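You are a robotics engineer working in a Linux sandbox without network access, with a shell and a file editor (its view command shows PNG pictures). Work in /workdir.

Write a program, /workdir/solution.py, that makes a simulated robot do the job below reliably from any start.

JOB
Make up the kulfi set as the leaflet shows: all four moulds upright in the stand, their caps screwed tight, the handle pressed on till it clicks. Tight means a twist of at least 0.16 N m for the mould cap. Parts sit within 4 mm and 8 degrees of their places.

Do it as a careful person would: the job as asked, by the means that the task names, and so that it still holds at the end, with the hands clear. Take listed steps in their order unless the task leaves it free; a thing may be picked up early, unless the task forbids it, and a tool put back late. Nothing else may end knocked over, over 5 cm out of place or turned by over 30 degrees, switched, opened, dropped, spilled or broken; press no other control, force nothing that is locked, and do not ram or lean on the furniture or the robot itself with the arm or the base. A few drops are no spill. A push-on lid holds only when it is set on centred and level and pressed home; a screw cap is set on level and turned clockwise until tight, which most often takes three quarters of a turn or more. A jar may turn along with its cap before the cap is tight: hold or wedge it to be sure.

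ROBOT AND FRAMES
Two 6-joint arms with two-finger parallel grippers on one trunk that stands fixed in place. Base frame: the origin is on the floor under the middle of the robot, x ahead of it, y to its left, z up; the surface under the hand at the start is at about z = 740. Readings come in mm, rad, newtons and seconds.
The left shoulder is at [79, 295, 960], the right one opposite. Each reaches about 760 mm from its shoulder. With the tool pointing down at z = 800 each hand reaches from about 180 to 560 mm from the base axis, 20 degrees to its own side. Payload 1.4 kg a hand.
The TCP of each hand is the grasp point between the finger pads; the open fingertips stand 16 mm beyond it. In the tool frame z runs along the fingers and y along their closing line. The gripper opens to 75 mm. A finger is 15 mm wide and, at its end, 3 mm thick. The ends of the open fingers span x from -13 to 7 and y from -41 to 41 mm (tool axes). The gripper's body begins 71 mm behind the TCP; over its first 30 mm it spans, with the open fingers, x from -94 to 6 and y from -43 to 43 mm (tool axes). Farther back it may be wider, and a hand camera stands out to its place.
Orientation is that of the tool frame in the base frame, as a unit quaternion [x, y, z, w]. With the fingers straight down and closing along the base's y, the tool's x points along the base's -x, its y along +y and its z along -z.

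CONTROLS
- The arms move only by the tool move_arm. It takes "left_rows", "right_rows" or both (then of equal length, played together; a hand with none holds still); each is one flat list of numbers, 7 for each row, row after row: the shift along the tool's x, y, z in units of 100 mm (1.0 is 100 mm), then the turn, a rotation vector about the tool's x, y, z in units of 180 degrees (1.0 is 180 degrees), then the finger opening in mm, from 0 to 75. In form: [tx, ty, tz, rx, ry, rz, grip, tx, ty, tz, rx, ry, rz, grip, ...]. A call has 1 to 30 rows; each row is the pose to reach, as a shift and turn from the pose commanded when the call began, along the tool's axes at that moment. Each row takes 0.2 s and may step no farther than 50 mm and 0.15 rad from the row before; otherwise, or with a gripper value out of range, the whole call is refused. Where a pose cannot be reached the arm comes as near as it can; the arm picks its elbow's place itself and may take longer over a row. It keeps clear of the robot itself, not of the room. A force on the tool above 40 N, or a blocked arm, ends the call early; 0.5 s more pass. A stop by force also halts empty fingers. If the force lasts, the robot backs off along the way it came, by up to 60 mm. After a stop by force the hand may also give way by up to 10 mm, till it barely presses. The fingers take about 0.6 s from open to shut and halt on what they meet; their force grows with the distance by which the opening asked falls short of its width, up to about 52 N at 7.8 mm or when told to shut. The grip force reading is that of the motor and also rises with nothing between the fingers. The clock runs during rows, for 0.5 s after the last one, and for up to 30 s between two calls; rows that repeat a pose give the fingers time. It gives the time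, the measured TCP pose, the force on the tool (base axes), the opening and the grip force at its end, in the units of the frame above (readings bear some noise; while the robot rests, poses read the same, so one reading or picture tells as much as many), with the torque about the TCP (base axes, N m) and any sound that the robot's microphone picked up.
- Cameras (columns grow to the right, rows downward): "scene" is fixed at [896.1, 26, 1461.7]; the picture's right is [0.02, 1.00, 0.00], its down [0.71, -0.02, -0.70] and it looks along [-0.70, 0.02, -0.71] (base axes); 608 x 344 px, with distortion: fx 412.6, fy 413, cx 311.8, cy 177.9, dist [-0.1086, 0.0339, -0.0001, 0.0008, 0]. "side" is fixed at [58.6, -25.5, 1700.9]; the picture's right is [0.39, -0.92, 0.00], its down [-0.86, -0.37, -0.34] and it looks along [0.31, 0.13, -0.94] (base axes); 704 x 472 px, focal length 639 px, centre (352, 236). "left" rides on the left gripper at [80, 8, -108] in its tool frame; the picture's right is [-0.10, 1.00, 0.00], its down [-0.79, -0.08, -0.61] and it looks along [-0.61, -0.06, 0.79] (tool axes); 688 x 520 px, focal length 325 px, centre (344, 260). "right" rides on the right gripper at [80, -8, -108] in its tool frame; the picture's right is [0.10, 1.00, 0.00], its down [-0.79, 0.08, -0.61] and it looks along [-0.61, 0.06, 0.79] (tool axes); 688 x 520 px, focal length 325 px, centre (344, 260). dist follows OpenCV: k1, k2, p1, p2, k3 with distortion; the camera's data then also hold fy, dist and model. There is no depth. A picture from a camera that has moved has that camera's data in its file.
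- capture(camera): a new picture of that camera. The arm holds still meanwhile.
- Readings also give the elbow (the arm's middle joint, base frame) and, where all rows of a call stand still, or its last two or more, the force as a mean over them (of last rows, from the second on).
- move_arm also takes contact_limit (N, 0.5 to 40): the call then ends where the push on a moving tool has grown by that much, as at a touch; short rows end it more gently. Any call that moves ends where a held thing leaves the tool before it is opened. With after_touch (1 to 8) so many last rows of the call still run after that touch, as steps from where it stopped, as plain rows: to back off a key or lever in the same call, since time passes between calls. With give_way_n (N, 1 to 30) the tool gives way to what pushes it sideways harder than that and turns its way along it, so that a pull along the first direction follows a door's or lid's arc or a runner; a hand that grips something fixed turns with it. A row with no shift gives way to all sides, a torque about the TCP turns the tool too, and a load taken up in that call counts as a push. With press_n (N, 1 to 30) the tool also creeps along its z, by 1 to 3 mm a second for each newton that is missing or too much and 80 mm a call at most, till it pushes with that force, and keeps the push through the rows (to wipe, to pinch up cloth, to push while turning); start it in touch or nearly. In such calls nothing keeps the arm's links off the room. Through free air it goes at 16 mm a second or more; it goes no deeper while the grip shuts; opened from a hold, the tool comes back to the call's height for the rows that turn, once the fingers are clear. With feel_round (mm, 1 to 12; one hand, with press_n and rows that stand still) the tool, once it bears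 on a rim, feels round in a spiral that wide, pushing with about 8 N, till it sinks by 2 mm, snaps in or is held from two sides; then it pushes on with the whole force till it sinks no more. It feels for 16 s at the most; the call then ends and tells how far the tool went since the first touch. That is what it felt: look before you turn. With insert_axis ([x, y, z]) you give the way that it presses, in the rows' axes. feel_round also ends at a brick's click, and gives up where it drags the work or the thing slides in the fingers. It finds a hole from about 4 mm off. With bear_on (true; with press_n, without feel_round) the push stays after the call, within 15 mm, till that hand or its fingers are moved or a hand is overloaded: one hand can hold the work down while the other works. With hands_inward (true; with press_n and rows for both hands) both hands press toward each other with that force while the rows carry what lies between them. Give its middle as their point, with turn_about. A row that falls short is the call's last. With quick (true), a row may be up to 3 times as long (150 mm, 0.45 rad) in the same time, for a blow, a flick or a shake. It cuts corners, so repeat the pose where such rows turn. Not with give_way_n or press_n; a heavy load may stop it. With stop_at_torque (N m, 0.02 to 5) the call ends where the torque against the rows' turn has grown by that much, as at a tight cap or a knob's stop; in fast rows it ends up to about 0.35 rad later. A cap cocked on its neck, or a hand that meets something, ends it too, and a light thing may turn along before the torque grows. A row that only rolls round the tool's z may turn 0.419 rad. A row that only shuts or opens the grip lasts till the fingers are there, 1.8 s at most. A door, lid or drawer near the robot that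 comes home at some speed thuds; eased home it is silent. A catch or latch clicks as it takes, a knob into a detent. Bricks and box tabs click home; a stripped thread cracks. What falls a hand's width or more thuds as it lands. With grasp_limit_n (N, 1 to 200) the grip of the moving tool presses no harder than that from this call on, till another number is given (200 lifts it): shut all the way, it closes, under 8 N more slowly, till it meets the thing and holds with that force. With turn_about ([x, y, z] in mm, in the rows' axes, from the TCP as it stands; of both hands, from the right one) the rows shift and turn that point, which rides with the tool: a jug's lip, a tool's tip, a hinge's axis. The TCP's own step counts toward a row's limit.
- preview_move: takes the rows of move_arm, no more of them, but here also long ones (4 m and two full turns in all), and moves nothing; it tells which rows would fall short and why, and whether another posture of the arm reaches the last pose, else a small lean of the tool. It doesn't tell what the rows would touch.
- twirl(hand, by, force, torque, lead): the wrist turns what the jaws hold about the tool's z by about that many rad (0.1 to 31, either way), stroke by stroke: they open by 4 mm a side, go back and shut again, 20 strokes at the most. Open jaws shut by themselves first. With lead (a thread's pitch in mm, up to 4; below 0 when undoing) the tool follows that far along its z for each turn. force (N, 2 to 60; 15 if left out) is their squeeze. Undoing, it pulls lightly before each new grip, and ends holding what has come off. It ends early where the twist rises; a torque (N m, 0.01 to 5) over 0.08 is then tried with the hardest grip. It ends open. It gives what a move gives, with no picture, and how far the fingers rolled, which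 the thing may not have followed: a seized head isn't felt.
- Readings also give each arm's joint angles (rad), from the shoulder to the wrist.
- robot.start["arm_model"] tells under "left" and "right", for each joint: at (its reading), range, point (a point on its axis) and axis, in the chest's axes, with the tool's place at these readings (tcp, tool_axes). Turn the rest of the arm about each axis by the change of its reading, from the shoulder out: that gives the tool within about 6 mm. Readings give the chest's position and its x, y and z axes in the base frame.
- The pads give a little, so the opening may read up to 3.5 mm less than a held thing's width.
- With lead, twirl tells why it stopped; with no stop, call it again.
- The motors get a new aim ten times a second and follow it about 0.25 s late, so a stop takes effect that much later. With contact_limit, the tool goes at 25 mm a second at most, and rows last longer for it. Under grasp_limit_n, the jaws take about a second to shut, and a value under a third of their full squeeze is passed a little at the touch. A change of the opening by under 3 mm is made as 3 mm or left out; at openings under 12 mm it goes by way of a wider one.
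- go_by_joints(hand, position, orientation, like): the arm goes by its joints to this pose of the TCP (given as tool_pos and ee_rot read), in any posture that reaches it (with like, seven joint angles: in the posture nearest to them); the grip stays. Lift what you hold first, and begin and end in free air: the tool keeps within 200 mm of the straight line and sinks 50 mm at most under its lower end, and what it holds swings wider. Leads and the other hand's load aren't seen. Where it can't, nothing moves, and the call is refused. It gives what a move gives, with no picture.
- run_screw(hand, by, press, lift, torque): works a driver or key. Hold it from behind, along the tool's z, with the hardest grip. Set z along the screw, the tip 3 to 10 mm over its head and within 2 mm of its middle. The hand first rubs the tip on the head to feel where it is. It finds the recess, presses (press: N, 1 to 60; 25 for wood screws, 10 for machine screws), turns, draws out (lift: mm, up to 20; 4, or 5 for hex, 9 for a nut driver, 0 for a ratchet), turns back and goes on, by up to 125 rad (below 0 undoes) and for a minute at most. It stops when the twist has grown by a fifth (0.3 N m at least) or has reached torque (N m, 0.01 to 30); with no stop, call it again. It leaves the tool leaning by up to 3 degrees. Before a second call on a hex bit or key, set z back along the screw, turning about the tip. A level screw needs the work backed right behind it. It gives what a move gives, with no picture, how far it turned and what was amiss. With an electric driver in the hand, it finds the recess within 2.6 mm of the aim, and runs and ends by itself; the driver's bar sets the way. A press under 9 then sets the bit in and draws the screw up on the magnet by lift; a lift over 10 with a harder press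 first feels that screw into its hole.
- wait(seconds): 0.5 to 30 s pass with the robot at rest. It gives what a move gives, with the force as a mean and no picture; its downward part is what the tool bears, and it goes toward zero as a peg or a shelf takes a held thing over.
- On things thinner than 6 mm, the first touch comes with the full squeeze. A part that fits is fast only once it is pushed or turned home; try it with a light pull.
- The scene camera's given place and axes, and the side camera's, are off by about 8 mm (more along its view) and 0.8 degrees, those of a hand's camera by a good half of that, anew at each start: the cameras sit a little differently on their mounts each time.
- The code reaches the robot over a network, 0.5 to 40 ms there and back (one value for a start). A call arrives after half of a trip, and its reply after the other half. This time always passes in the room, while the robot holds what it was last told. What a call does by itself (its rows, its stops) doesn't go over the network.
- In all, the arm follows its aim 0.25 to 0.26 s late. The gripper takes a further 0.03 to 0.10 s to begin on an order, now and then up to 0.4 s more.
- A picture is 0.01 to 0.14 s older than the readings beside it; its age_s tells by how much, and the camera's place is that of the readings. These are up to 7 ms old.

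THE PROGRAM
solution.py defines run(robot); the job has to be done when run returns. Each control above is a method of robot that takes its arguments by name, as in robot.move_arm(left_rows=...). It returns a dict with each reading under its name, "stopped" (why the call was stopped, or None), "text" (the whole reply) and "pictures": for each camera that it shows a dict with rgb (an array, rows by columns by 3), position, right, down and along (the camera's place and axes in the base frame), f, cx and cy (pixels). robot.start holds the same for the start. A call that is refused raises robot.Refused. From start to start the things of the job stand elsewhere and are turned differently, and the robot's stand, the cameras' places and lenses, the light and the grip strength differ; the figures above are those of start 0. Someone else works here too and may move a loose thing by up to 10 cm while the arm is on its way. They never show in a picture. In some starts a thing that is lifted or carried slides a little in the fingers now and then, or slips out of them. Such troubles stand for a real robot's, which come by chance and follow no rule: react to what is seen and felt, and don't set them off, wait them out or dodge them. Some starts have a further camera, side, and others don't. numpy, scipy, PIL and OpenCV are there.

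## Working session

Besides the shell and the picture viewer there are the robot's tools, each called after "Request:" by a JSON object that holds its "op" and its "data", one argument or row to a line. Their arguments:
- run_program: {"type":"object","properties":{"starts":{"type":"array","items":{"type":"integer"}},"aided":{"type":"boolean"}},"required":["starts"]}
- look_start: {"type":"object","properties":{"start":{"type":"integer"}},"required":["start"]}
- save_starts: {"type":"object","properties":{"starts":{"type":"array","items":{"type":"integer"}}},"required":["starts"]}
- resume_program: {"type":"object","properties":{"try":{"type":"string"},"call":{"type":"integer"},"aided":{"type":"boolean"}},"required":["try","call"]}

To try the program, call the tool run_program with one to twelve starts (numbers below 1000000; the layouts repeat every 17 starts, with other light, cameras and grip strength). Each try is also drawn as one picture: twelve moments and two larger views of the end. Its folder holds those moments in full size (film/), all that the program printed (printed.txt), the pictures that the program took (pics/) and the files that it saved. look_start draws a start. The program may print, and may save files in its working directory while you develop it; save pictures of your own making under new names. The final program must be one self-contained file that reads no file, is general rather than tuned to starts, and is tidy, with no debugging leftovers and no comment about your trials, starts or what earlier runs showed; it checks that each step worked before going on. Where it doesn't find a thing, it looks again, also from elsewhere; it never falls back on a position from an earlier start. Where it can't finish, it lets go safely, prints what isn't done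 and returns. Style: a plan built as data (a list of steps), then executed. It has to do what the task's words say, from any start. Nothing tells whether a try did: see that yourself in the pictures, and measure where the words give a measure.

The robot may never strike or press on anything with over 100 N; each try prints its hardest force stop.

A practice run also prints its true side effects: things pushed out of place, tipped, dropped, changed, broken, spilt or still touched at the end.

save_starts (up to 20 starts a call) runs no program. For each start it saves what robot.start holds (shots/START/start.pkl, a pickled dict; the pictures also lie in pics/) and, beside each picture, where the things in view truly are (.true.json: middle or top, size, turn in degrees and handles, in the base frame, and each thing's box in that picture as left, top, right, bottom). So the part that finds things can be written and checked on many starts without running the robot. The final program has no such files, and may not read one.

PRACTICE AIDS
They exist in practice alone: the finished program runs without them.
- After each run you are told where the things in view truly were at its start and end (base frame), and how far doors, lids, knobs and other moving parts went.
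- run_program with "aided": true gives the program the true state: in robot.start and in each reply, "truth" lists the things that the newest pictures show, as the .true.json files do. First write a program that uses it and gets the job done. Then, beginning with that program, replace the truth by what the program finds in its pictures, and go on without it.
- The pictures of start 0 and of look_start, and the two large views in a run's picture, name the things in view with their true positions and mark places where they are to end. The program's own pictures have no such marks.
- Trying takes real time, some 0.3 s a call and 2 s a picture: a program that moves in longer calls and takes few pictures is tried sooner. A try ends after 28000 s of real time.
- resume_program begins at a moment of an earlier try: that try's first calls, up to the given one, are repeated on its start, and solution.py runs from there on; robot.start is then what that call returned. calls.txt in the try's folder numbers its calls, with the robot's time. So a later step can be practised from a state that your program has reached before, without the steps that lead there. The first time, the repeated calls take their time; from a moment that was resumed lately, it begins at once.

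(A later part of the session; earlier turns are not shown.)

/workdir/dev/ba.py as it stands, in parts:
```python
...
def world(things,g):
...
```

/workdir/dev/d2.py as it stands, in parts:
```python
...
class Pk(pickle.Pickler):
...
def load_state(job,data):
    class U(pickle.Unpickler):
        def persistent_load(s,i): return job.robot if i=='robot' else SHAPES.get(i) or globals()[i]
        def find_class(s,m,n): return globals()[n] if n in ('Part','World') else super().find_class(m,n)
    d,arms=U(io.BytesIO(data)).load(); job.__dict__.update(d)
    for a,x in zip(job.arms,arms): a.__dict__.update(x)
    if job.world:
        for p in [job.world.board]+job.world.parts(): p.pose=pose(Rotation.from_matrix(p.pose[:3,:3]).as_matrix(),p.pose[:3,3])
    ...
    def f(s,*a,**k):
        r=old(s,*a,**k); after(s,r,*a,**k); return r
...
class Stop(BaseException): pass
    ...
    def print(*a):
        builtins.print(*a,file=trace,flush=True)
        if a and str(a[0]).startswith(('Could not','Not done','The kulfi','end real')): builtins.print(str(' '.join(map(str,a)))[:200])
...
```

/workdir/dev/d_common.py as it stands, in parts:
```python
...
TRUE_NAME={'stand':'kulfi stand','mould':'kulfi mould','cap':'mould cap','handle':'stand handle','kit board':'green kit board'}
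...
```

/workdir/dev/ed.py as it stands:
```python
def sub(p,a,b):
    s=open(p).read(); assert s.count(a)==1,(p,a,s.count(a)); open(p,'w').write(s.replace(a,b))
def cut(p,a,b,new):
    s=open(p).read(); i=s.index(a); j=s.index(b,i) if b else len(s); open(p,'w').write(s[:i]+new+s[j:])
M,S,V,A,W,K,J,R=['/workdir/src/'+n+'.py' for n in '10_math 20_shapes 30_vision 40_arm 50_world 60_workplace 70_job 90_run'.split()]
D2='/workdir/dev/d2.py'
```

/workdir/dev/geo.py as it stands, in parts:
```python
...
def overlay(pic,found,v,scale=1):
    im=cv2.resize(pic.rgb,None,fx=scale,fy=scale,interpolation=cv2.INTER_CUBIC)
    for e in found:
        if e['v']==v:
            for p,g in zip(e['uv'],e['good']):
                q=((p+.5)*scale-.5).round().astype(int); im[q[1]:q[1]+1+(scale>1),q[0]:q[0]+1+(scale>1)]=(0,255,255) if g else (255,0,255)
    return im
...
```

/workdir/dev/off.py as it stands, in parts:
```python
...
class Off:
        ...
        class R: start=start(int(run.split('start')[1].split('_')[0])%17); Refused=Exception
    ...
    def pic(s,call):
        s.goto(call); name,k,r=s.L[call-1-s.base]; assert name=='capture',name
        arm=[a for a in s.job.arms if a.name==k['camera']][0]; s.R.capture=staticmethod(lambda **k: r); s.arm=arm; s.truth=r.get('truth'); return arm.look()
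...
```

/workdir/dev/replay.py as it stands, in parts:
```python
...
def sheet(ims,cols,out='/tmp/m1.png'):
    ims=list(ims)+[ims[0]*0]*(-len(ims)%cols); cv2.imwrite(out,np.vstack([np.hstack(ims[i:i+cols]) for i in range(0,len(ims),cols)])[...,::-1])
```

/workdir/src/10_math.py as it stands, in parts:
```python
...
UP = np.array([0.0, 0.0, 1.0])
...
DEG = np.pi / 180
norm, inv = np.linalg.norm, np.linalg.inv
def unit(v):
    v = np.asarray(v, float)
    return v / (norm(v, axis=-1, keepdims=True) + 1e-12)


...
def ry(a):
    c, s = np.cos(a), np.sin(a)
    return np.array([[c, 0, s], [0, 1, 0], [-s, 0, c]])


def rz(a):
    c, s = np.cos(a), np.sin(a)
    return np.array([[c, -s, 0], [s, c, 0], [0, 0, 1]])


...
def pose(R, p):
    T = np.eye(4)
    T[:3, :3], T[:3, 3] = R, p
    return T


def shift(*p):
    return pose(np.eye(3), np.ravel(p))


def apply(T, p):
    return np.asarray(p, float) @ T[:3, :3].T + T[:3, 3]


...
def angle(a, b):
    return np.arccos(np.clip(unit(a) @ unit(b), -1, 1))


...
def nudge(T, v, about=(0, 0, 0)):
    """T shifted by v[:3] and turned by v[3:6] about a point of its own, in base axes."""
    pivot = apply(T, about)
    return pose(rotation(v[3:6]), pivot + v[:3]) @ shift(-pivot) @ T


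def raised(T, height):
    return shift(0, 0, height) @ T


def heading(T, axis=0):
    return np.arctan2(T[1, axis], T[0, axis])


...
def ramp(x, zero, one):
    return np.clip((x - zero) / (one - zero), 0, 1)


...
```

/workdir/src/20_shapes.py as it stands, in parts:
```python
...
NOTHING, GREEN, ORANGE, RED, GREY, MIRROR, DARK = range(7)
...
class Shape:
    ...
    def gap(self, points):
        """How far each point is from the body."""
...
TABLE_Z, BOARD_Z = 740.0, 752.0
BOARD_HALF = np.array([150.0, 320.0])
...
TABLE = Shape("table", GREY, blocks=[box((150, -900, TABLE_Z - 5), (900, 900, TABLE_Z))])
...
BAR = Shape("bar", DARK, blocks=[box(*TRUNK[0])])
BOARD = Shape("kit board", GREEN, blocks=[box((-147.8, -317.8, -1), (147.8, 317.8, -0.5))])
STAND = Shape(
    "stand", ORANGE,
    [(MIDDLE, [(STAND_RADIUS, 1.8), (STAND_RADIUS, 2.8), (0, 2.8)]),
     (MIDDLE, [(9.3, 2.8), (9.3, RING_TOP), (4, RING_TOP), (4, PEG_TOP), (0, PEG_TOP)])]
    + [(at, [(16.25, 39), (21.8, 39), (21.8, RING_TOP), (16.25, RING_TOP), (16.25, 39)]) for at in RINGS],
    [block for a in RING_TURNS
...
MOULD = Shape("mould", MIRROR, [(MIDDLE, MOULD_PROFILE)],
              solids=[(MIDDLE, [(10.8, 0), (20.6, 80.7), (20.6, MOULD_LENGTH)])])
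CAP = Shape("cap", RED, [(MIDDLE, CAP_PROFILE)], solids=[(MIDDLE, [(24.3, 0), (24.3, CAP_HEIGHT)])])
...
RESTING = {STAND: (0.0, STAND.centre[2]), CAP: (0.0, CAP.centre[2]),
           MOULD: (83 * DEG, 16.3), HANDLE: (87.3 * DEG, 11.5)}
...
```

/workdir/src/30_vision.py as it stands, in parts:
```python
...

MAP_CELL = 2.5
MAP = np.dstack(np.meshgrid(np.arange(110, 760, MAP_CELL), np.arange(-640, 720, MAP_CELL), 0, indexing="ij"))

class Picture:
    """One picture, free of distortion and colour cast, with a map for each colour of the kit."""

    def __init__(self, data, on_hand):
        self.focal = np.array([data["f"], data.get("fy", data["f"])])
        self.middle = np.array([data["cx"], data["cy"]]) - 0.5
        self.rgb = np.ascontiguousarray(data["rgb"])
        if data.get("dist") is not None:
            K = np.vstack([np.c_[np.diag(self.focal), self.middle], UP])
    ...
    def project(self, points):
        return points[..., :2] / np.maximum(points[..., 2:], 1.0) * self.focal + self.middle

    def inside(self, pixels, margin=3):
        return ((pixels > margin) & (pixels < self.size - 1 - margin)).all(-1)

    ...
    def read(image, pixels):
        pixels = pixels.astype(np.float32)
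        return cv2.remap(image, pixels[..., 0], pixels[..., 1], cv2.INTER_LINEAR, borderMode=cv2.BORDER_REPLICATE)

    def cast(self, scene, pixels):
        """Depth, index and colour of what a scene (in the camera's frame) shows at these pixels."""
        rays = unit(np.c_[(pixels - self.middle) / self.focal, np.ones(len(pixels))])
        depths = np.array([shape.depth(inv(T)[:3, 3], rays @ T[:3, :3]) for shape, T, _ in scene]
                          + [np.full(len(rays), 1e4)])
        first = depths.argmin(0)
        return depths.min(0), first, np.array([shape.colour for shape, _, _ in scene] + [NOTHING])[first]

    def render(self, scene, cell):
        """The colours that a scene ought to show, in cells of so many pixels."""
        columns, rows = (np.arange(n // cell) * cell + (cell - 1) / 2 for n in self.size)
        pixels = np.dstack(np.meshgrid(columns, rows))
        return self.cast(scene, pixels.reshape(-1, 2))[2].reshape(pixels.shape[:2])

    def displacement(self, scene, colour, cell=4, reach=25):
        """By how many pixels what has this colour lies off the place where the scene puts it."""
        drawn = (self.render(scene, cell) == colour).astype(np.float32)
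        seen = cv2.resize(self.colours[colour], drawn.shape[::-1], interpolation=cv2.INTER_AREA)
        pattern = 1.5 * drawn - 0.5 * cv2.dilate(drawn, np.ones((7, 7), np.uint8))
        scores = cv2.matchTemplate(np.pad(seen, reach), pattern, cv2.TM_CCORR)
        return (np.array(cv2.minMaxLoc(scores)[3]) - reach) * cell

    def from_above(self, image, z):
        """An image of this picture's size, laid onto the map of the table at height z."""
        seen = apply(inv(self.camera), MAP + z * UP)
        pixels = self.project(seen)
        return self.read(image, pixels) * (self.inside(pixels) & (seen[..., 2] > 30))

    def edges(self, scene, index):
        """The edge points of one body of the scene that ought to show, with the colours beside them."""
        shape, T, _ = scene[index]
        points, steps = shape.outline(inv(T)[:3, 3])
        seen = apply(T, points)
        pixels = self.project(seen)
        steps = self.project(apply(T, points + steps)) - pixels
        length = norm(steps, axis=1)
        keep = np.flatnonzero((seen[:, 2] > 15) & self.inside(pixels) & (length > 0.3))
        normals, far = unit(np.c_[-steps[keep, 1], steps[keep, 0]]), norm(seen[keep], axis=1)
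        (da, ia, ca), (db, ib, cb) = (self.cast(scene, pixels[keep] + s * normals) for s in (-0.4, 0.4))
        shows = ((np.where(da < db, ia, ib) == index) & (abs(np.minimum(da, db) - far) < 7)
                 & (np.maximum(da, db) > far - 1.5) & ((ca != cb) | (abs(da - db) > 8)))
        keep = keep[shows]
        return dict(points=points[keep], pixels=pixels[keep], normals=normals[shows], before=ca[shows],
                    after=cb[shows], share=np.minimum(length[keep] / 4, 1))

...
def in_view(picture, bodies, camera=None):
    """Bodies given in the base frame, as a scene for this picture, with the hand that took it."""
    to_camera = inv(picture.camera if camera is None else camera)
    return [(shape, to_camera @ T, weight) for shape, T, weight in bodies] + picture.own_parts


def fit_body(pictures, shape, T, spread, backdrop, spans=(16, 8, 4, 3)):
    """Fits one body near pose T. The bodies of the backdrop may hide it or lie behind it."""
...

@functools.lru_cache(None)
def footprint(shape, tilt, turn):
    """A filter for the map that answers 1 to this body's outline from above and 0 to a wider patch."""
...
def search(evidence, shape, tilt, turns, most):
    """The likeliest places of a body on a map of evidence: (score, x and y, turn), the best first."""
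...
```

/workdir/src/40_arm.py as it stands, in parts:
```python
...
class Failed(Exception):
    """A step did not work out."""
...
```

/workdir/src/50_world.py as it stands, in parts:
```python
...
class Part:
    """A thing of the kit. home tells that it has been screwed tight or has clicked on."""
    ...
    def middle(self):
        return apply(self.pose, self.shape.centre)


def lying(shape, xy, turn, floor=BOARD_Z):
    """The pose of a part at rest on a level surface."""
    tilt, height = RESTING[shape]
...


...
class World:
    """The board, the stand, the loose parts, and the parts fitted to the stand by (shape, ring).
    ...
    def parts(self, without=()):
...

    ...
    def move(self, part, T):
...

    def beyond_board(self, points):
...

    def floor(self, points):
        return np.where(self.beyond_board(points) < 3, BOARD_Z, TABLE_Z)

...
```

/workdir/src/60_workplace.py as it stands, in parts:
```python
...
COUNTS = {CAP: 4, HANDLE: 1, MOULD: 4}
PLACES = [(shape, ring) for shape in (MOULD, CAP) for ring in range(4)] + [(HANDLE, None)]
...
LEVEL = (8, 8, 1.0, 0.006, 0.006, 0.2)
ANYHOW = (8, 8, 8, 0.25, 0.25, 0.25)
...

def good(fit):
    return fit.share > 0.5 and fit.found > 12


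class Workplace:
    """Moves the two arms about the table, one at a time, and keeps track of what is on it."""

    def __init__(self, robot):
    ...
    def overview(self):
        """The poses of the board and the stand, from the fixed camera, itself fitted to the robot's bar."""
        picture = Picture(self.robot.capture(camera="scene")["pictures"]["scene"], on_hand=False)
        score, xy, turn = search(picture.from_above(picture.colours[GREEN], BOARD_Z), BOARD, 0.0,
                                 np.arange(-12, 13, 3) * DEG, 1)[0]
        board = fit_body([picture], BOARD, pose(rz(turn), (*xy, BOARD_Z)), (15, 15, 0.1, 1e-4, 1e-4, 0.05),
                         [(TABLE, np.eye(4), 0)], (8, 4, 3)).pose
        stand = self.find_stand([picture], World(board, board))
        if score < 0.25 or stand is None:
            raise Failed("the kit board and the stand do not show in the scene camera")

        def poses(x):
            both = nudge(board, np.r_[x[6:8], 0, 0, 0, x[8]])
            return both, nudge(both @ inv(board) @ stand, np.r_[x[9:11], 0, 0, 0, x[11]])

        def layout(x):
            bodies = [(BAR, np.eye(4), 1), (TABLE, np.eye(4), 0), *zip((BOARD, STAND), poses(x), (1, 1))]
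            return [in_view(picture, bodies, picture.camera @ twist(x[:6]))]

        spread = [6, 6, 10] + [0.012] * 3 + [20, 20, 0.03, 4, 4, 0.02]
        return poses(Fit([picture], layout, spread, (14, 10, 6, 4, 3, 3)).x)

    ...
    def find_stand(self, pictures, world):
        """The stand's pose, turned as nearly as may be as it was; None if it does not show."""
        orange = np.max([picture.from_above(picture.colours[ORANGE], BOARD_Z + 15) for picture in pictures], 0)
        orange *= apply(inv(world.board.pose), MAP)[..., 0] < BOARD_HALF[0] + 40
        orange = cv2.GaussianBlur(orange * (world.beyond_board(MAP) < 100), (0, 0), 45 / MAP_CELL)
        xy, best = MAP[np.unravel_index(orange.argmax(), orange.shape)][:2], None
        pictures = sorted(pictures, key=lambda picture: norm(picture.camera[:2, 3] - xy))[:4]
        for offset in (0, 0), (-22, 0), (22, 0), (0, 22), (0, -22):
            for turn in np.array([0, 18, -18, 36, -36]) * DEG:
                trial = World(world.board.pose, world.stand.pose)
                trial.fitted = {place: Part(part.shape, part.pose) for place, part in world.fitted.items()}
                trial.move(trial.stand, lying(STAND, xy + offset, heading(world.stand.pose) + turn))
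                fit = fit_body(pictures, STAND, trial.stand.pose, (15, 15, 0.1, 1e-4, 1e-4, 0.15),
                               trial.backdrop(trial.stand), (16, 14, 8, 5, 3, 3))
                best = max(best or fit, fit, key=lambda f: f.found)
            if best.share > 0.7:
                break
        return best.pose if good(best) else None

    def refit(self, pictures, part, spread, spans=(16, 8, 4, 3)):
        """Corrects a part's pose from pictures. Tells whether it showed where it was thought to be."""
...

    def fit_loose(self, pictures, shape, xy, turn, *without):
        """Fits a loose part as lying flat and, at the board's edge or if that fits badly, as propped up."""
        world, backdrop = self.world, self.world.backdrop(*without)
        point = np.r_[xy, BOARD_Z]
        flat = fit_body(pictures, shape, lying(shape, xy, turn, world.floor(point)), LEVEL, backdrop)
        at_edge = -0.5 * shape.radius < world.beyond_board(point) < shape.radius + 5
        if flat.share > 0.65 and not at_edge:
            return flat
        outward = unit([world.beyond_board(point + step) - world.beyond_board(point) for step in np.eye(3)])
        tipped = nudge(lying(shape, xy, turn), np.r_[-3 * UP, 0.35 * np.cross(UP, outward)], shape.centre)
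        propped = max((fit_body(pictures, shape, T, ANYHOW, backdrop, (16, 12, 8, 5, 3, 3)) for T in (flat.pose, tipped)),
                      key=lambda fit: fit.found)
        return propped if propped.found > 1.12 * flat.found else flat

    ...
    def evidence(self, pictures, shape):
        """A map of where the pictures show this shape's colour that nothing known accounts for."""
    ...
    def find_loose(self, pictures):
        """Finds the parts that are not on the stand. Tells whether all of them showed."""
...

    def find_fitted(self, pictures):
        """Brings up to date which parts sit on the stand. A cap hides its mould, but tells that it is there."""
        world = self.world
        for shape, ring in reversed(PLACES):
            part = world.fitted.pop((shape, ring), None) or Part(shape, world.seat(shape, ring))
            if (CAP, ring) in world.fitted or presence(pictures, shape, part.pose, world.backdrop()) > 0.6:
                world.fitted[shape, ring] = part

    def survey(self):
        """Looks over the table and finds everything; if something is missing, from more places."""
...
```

View /tmp/m1.png

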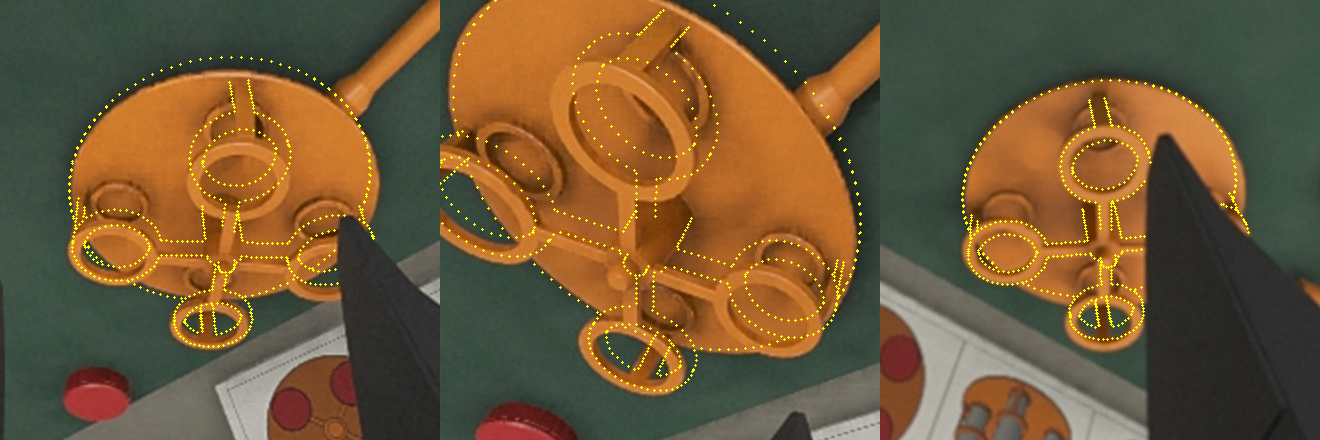

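```bash
cd /workdir && cat > /tmp/b.py <<'E'
exec(open('/workdir/dev/off.py').read())
o=Off('038_start57',48); job=o.job; world=o.world; world.loose=[]
pics=[o.pic(i+1) for i,(n,k,r) in enumerate(o.L) if n=='capture' and 48<=i<79]
job.find_loose(pics[:6]); 
for p in world.loose: print(p.shape.name,p.middle())
world.loose=[p for p in world.loose if p.shape is not MOULD]
ev=job.evidence(pics[:6],MOULD)
for s,xy,t in search(ev,MOULD,RESTING[MOULD][0],np.arange(0,360,10)*DEG,8):
    nearest = sorted(pics[:6], key=lambda picture: norm(picture.camera[:2, 3] - xy))[:4]
    print('%.2f'%s,xy,t/DEG,[(round(f.found),round(f.share,2)) for f in (job.fit_loose(nearest,MOULD,xy,t+fl) for fl in (0,np.pi))])
a=np.zeros((520,688,3),np.uint8); a[:260,:544]=(np.clip(ev,0,1)*255)[...,None]
p=pics[1]; b=(np.dstack([p.colours[GREY],p.colours[GREEN],p.colours[DARK]])*255).astype(np.uint8)
sheet([cv2.resize(x,None,fx=.7,fy=.7) for x in (a,p.rgb,b)],3)
E
python3 /tmp/b.py
```

```text
cap [335.1 163.9 758.8]
cap [325.1  83.4 758.8]
cap [317.3 -49.7 758.8]
cap [ 528.3 -134.3  759.9]
handle [432.2 164.4 764.2]
mould [350.8 248.3 768.1]
mould [485.  246.1 768.8]
0.88 [357.5 247.5] 0.0 [(125, np.float64(0.74)), (96, np.float64(0.59))]
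0.82 [490.  247.5] 0.0 [(170, np.float64(0.77)), (112, np.float64(0.51))]
0.70 [ 285. -275.] 280.0 [(7, np.float64(0.09)), (4, np.float64(0.06))]
0.63 [527.5 247.5] 180.0 [(99, np.float64(0.5)), (99, np.float64(0.47))]
0.57 [ 545. -275.] 260.0 [(26, np.float64(0.1)), (20, np.float64(0.07))]
0.54 [395.  247.5] 180.0 [(84, np.float64(0.49)), (78, np.float64(0.45))]
0.51 [ 512.5 -307.5] 10.0 [(0, np.float64(0.0)), (0, np.float64(0.0))]
0.50 [ 317.5 -307.5] 170.0 [(1, np.float64(0.01)), (0, np.float64(0.0))]
```

View /tmp/m1.png

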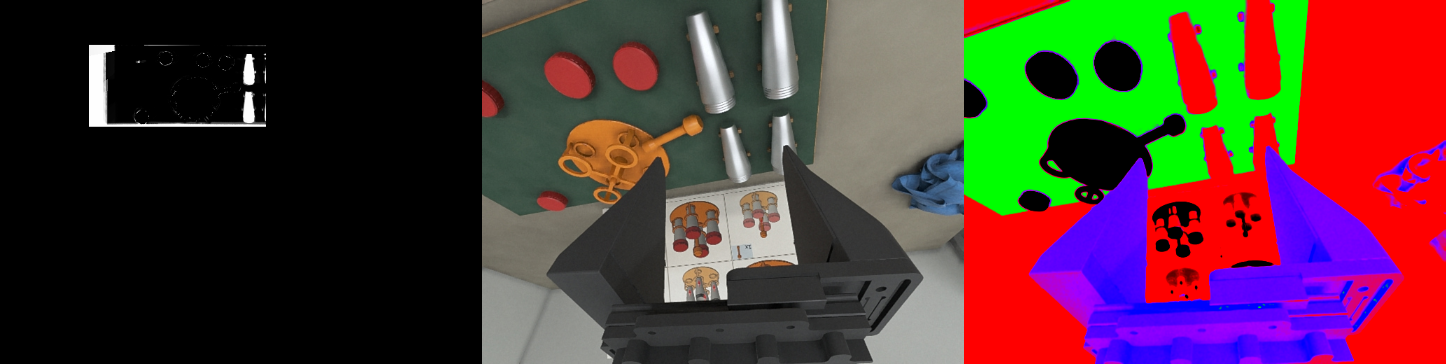

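```bash
cd /workdir && cat > /tmp/b.py <<'E'
exec(open('/workdir/dev/off.py').read())
o=Off('038_start57',48); print(o.world.board.pose[:3,3])
r=[r for n,k,r in o.L if n=='capture' and k['camera']=='scene'][0]; p=Picture(r['pictures']['scene'],False)
ev=p.from_above(p.colours[GREEN], BOARD_Z); print(search(ev, BOARD, 0.0,np.arange(-12, 13, 3) * DEG, 3))
a=np.zeros((344,608,3),np.uint8); a[:260,:544]=(np.clip(ev,0,1)*255)[...,None]
b=(np.dstack([p.colours[GREY],p.colours[GREEN],p.colours[DARK]])*255).astype(np.uint8)
sheet([a,overlay(p,[(BOARD,o.world.board.pose,1)]),b],2)
E
python3 /tmp/b.py; ls shots | wc -l; ls shots | tr '\n' ' '; cat dev/env.py
```

```text
[415.9  -7.2 752. ]
[(np.float32(0.57851815), array([435. , -12.5]), np.float64(0.0)), (np.float32(0.56031), array([435.,  45.]), np.float64(0.0)), (np.float32(0.49743327), array([435., -90.]), np.float64(0.0))]
17
0 1 10 11 12 13 14 15 16 2 3 4 5 6 7 8 9 import pickle,sys,time,json,glob,os
for f in sorted(glob.glob('/workdir/src/[0-9]*.py')): exec(compile(open(f).read(),f,'exec'))
np.set_printoptions(suppress=True, precision=1, linewidth=200)
def start(s): return pickle.load(open(f'/workdir/shots/{s}/start.pkl','rb'))
def truth(s):
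    out={}
    for f in glob.glob(f'/workdir/shots/{s}/pics/*.true.json'):
        for o in json.load(open(f))['things']: out[(o['name'],tuple(o['centre']))]=o
    return list(out.values())
def named(L,n): return [o for o in L if n in o['name']]
```

View /tmp/m1.png

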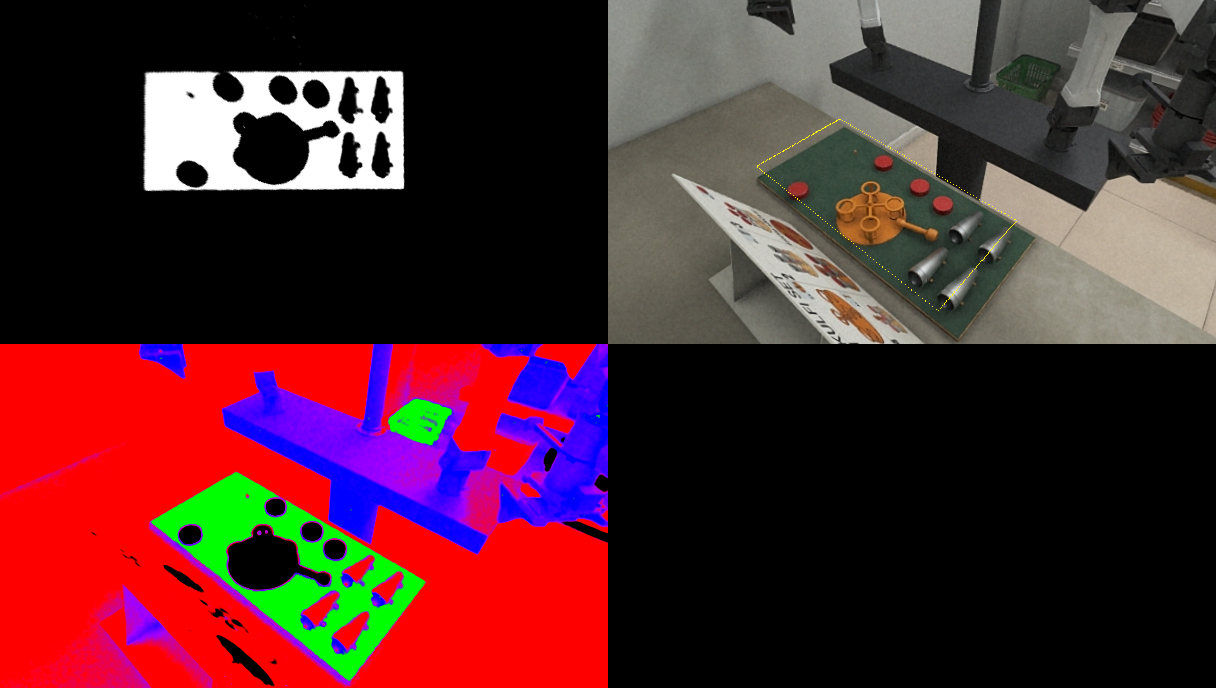

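```bash
cd /workdir && cp -r src /workdir/dev/src_038 && python3 - <<'E'
exec(open('dev/ed.py').read())
cut(V,"MAP_CELL = 2.5","class Picture",'''# The room over the table in cells: MAP is one layer of them, LAYERS are the layers' heights.
CELL = 5.0
MAP = np.dstack(np.meshgrid(np.arange(110, 760, CELL), np.arange(-640, 720, CELL), 0, indexing="ij"))
LAYERS = np.arange(TABLE_Z, TABLE_Z + 150, CELL)


''')
sub(V,'''        """The colours that a scene ought to show, in cells of so many pixels."""''','''        """The depths and the colours that a scene ought to show, in cells of so many pixels."""''')
sub(V,"        return self.cast(scene, pixels.reshape(-1, 2))[2].reshape(pixels.shape[:2])","        return [image.reshape(pixels.shape[:2]) for image in self.cast(scene, pixels.reshape(-1, 2))[::2]]")
sub(V,"(self.render(scene, cell) == colour)","(self.render(scene, cell)[1] == colour)")
sub(V,'''    def edges(self, scene, index):''','''    def votes(self, known, colour, points):
        """Whether a colour shows at each point of a grid, and whether the known bodies let the picture tell.

        What mirrors is told from the table by its shading.
        """
        image = self.colours[colour]
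        if colour == MIRROR:
            slope = np.hypot(*np.gradient(cv2.GaussianBlur(self.tones.mean(2), (0, 0), 1.5)))
            image = image * ramp(cv2.GaussianBlur(slope, (0, 0), 2), 0.004, 0.008)
        depth, drawn = self.render(in_view(self, known), 4)
        depth = cv2.erode(np.where(drawn == colour, 0, depth).astype(np.float32), np.ones((3, 3), np.uint8))
        seen = apply(inv(self.camera), points)
        pixels = self.project(seen)
        telling = self.inside(pixels) & (seen[..., 2] > 30) & (norm(seen, axis=2) < self.read(depth, (pixels - 1.5) / 4))
        return self.read(image, pixels) * telling, telling

    def edges(self, scene, index):''')
cut(V,"@functools.lru_cache(None)\ndef footprint",None,'''def attitudes(shape):
    """Rotations that spread a body's axis over all directions, each with whether it rests that way on a level surface."""
    resting = RESTING[shape][0]
    for tilt in np.arange(resting % 0.36, np.pi / 2 if shape is CAP else np.pi, 0.36):
        for turn in np.linspace(0, 2 * np.pi, 1 + int(shape.radius / 2.5 * np.sin(tilt)), endpoint=False):
            yield rz(turn) @ ry(tilt), abs(tilt - resting) < 0.01


def search(evidence, shape):
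    """The likeliest poses of a body in layers of evidence, the best first.

    A pose scores by the evidence within the body, less that beside it, and a little for being at rest.
    """
    cells = np.argwhere(evidence > 0.5)
    cells = cells[::1 + len(cells) // 30000]
    probes = np.random.default_rng(0).uniform(-1, 1, (20000, 3)) * (shape.radius + 15)
    gaps = shape.gap(probes + shape.centre)
    inner, outer = probes[gaps < -1.5][:60], probes[(gaps > 7) & (gaps < 13)][:40]
    padded = np.pad(evidence, 16)
    strides = np.array(padded.strides) // padded.itemsize
    mean = lambda points: padded.ravel()[np.add.outer((cells + 16) @ strides, (points / CELL).round().astype(int) @ strides)].mean(1)
    middles, tried = MAP[cells[:, 0], cells[:, 1]] + np.outer(LAYERS[cells[:, 2]], UP), list(attitudes(shape))
    low = middles[:, 2] < BOARD_Z + RESTING[shape][1] + CELL
    scores = np.array([mean(inner @ R.T) - 0.4 * mean(outer @ R.T) + 0.1 * (rests & low) for R, rests in tried])
    best = scores.max(0)
    while best.max(initial=0) > 0.3:
        i = best.argmax()
        yield pose(tried[scores[:, i].argmax()][0], middles[i]) @ shift(-shape.centre)
        best[norm(middles - middles[i], axis=1) < 36] = 0


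''')
sub(K,"45 / MAP_CELL","45 / CELL")
cut(K,"        score, xy, turn = search(picture.from_above","        def poses(x):",'''        felt = cv2.blur(picture.from_above(picture.colours[GREEN], BOARD_Z), (2 * BOARD_HALF[::-1] / CELL).astype(int),
                        borderType=cv2.BORDER_CONSTANT)
        board = fit_body([picture], BOARD, shift(*peak(felt), BOARD_Z), (15, 15, 0.1, 1e-4, 1e-4, 0.1),
                         [(TABLE, np.eye(4), 0)], (16, 8, 4, 3)).pose
        stand = self.find_stand([picture], World(board, board))
        if felt.max() < 0.25 or stand is None:
            raise Failed("the kit board and the stand do not show in the scene camera")

''')
sub(K,'''def good(fit):
    return fit.share > 0.5 and fit.found > 12
''','''def good(fit):
    return fit.share > 0.5 and fit.found > 12


def peak(layer):
    return MAP[np.unravel_index(layer.argmax(), layer.shape)][:2]
''')
sub(K,"""        orange = cv2.GaussianBlur(orange * (world.beyond_board(MAP) < 100), (0, 0), 45 / CELL)
        xy, best = MAP[np.unravel_index(orange.argmax(), orange.shape)][:2], None
""","""        xy, best = peak(cv2.GaussianBlur(orange * (world.beyond_board(MAP) < 100), (0, 0), 45 / CELL)), None
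""")
sub(K,"""                break
        return best.pose if good(best) else None
""","""                break
        if not world.fitted and best.share < 0.7 and len(pictures) > 1:
            best = fit_body(pictures, STAND, best.pose, ANYHOW, world.backdrop(world.stand), (16, 12, 8, 5, 3, 3))
        return best.pose if good(best) else None
""")
cut(K,"    def fit_loose(","    def find_fitted(",'''    def fit_loose(self, pictures, shape, T, *without):
        """Fits a loose part near pose T as lying flat and, where that is in doubt, as propped up in any way."""
        world, backdrop, middle = self.world, self.world.backdrop(*without), apply(T, shape.centre)
        turn = heading(T, 2 if RESTING[shape][0] else 0)
        flat = fit_body(pictures, shape, lying(shape, middle[:2], turn, world.floor(middle)), LEVEL, backdrop)
        starts = [T, flat.pose]
        if -0.5 * shape.radius < world.beyond_board(middle) < shape.radius + 5:
            outward = unit([world.beyond_board(middle + step) - world.beyond_board(middle) for step in np.eye(3)])
            starts.append(nudge(lying(shape, middle[:2], turn), np.r_[-3 * UP, 0.35 * np.cross(UP, outward)], shape.centre))
        elif flat.share > 0.65 and angle(T[:3, 2], flat.pose[:3, 2]) < 15 * DEG:
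            return flat
        propped = max((fit_body(pictures, shape, start, ANYHOW, backdrop, (16, 12, 8, 5, 3, 3)) for start in starts),
                      key=lambda fit: fit.found)
        skin = apply(propped.pose, shape.points)
        propped.pose = raised(propped.pose, np.clip((world.floor(skin, -3) - skin[:, 2]).max(), 0, 4))
        return propped if propped.found > 1.12 * flat.found else flat

    def relocate(self, picture, part):
        """Corrects the pose of a loose part or the stand from a close picture, or fails if it has gone."""
        world = self.world
        if part is world.stand and world.fitted:
            world.move(part, lying(STAND, part.pose[:2, 3], heading(part.pose)))
            fit = fit_body([picture], STAND, part.pose, LEVEL, world.backdrop(part))
        else:
            fit = self.fit_loose([picture], part.shape, part.pose, part)
        if not good(fit):
            raise Failed(f"the {part.shape.name} is not where it was")
        world.move(part, fit.pose)

    def evidence(self, pictures, shape):
        """How well the pictures agree that something unknown of this shape's colour fills each cell over the table."""
        world = self.world
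        known = [(BAR, np.eye(4), 0)] + [(part.shape, part.pose, 0) for part in world.parts()]
        cells = MAP[:, :, None] + np.outer(LAYERS, UP)
        shown, telling = np.sum([picture.votes(known, shape.colour, cells.reshape(len(MAP), -1, 3)) for picture in pictures], 0)
        short_of_leaflet = ramp(apply(inv(world.board.pose), cells)[..., 0] - BOARD_HALF[0], 150, 20)
        return ramp(shown / np.maximum(telling, 2), 0.4, 0.9).reshape(cells.shape[:3]) * short_of_leaflet

    def find_loose(self, pictures):
        """Finds the parts that are not on the stand. Tells whether all of them showed."""
        world = self.world
        world.loose = []
        for shape, count in COUNTS.items():
            missing = lambda: count > sum(part.shape is shape for part in world.parts())
            for T in itertools.islice(search(self.evidence(pictures, shape), shape), 12) if missing() else []:
                middle = apply(T, shape.centre)
                if missing() and all(norm(part.middle() - middle) > 30 for part in world.loose):
                    nearest = sorted(pictures, key=lambda picture: norm(picture.camera[:2, 3] - middle[:2]))[:4]
                    flipped = nudge(T, np.r_[0, 0, 0, np.pi * T[:3, 0]], shape.centre)
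                    fit = max((self.fit_loose(nearest, shape, start) for start in ((T,) if shape is CAP else (T, flipped))),
                              key=lambda f: f.found)
                    if good(fit) and fit.share > 0.55:
                        world.loose.append(Part(shape, fit.pose))
        return len(world.loose) + len(world.fitted) == len(PLACES)

''')
sub(W,"""    def floor(self, points):
        return np.where(self.beyond_board(points) < 3, BOARD_Z, TABLE_Z)""","""    def floor(self, points, margin=3):
        return np.where(self.beyond_board(points) < margin, BOARD_Z, TABLE_Z)""")
E
cat > dev/surv.py <<'E'
# offline: all logged surveys through the present finder.  surv.py RUNGLOB...
exec(open('/workdir/dev/off.py').read())
import glob,os,re
VERBOSE=False
_fl=Workplace.fit_loose; SH={}
def fl(s,pics,shape,T,*w):
    f=_fl(s,pics,shape,T,*w); SH[id(f.pose)]=(f,T); return f
Workplace.fit_loose=fl
def surveys(d):
    t=open(d+('/trace.txt' if os.path.exists(d+'/trace.txt') else '/printed.txt')).read()
    st=[(int(m[1]),m[2]) for m in re.finditer(r'^#(\d+) (?:== |FAILED)(.*)',t,re.M)]
    return [(a,b) for (a,n),(b,_) in zip(st,st[1:]) if n.startswith('find the parts')]
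def check(run,a,b,o=None,show=False):
    o=o or Off(run,a); load_state(o.job,open(f'/workdir/runs/{run}/state_{a}.pkl','rb').read()); job=o.job; job.surveyed=False
    calls=[i+1 for i,(n,k,r) in enumerate(o.L) if n=='capture' and a<=i<b]; pics=[o.pic(c) for c in calls]; o.pics=pics
    tr={}
    for c in calls:
        for x in o.L[c-1][2].get('truth') or []: tr[(x['name'],tuple(np.round(np.array(x['centre'])/8)))]=x
    it=iter(pics); job.view=lambda *a: list(itertools.islice(it,1)); t=time.time(); SH.clear()
    try: job.survey()
    except Failed as e: print(run,a,'FAILED',e); return o
    w=job.world; out=[]; shares=[]
    for p in w.loose:
        L=[x for x in tr.values() if x['name']==TRUE_NAME[p.shape.name]]; x=min(L,key=lambda x:norm(p.middle()-x['centre'])); e=p.middle()-x['centre']; dt=angle(p.pose[:3,2],UP)/DEG-x['tilt']; f=SH[id(p.pose)][0]; shares.append(f.share)
        if show or norm(e)>6 or abs(dt)>7 or f.share<.62: out.append(f'      {p.shape.name} {p.middle()} off {e} tilt {x["tilt"]} {dt:+.0f} share {f.share:.2f} found {f.found:.0f}')
    print(run,a,'left pics',len(list(it)),'missing',9-len(w.loose)-len(w.fitted),'fits',len(SH),'least share %.2f'%min(shares,default=1),'stand tilt %.1f'%(angle(w.stand.pose[:3,2],UP)/DEG),'%.0f s'%(time.time()-t),*['\n'+l for l in out],flush=True); return o
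if __name__=='__main__':
  for g in sys.argv[1:]:
    for d in sorted(glob.glob('/workdir/runs/'+g)):
        o=None
        for a,b in surveys(d)[:4 if '57' not in d else 2]: o=check(os.path.basename(d),a,b,o)
E
python3 dev/surv.py '038_start62' '038_start53' 2>&1 | tail -30
```

```text
038_start62 46 left pics 0 missing 0 fits 22 least share 0.75 stand tilt 0.1 8 s 
      handle [ 444.9 -375.9  739.3] off [ 23.9  -2.9 -17.7] tilt 96 +35 share 0.75 found 57
038_start62 168 left pics 0 missing 0 fits 14 least share 0.93 stand tilt 0.1 6 s
038_start62 208 left pics 0 missing 0 fits 12 least share 0.79 stand tilt 0.2 6 s
038_start62 235 left pics 0 missing 0 fits 20 least share 0.61 stand tilt 0.2 8 s 
      mould [610.8  81.5 768.7] off [179.8 -16.5 -31.3] tilt 0 +80 share 0.61 found 120
038_start53 44 left pics 0 missing 0 fits 18 least share 0.71 stand tilt 0.1 7 s 
      mould [538.8 678.9 756.3] off [105.8 358.9 -11.7] tilt 83 -0 share 0.71 found 30
038_start53 62 left pics 0 missing 0 fits 14 least share 0.73 stand tilt 0.1 6 s 
      mould [541.3 678.2 756.3] off [108.3 358.2 -11.7] tilt 83 +0 share 0.73 found 29
038_start53 652 left pics 0 missing 0 fits 2 least share 0.92 stand tilt 0.1 2 s
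038_start53 675 left pics 0 missing 0 fits 2 least share 0.97 stand tilt 0.0 2 s
```

```bash
cd /workdir && wc -l src/*.py && cat src/build.sh && cat dev/mkdev.sh && cat dev/surv.py
```

```text
  177 src/10_math.py
  173 src/20_shapes.py
  255 src/30_vision.py
  183 src/40_arm.py
  236 src/50_world.py
  296 src/60_workplace.py
  423 src/70_job.py
   51 src/90_run.py
 1794 total
#!/bin/bash
cd /workdir/src; cat [0-9]*.py "$@" > ../solution.py
#!/bin/bash
# mkdev.sh [RUN CALL] -- "python settings"
cd /workdir; S=""
if [ -n "$2" ]; then S=$(python3 -c "import zlib,base64;print('BASE=$2; STATE=%r'%base64.b64encode(zlib.compress(open('runs/$1/state_$2.pkl','rb').read())))"); fi
printf '%s\n%s\n' "$S" "$3" > /tmp/settings.py
src/build.sh ../dev/d_common.py ../dev/d2.py $4 /tmp/settings.py
# offline: all logged surveys through the present finder.  surv.py RUNGLOB...
exec(open('/workdir/dev/off.py').read())
import glob,os,re
VERBOSE=False
_fl=Workplace.fit_loose; SH={}
def fl(s,pics,shape,T,*w):
    f=_fl(s,pics,shape,T,*w); SH[id(f.pose)]=(f,T); return f
Workplace.fit_loose=fl
def surveys(d):
    t=open(d+('/trace.txt' if os.path.exists(d+'/trace.txt') else '/printed.txt')).read()
    st=[(int(m[1]),m[2]) for m in re.finditer(r'^#(\d+) (?:== |FAILED)(.*)',t,re.M)]
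    return [(a,b) for (a,n),(b,_) in zip(st,st[1:]) if n.startswith('find the parts')]
def check(run,a,b,o=None,show=False):
    o=o or Off(run,a); load_state(o.job,open(f'/workdir/runs/{run}/state_{a}.pkl','rb').read()); job=o.job; job.surveyed=False
    calls=[i+1 for i,(n,k,r) in enumerate(o.L) if n=='capture' and a<=i<b]; pics=[o.pic(c) for c in calls]; o.pics=pics
    tr={}
    for c in calls:
        for x in o.L[c-1][2].get('truth') or []: tr[(x['name'],tuple(np.round(np.array(x['centre'])/8)))]=x
    it=iter(pics); job.view=lambda *a: list(itertools.islice(it,1)); t=time.time(); SH.clear()
    try: job.survey()
    except Failed as e: print(run,a,'FAILED',e); return o
    w=job.world; out=[]; shares=[]
    for p in w.loose:
        L=[x for x in tr.values() if x['name']==TRUE_NAME[p.shape.name]]; x=min(L,key=lambda x:norm(p.middle()-x['centre'])); e=p.middle()-x['centre']; dt=angle(p.pose[:3,2],UP)/DEG-x['tilt']; f=SH[id(p.pose)][0]; shares.append(f.share)
        if show or norm(e)>6 or abs(dt)>7 or f.share<.62: out.append(f'      {p.shape.name} {p.middle()} off {e} tilt {x["tilt"]} {dt:+.0f} share {f.share:.2f} found {f.found:.0f}')
    print(run,a,'left pics',len(list(it)),'missing',9-len(w.loose)-len(w.fitted),'fits',len(SH),'least share %.2f'%min(shares,default=1),'stand tilt %.1f'%(angle(w.stand.pose[:3,2],UP)/DEG),'%.0f s'%(time.time()-t),*['\n'+l for l in out],flush=True); return o
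if __name__=='__main__':
  for g in sys.argv[1:]:
    for d in sorted(glob.glob('/workdir/runs/'+g)):
        o=None
        for a,b in surveys(d)[:4 if '57' not in d else 2]: o=check(os.path.basename(d),a,b,o)
```

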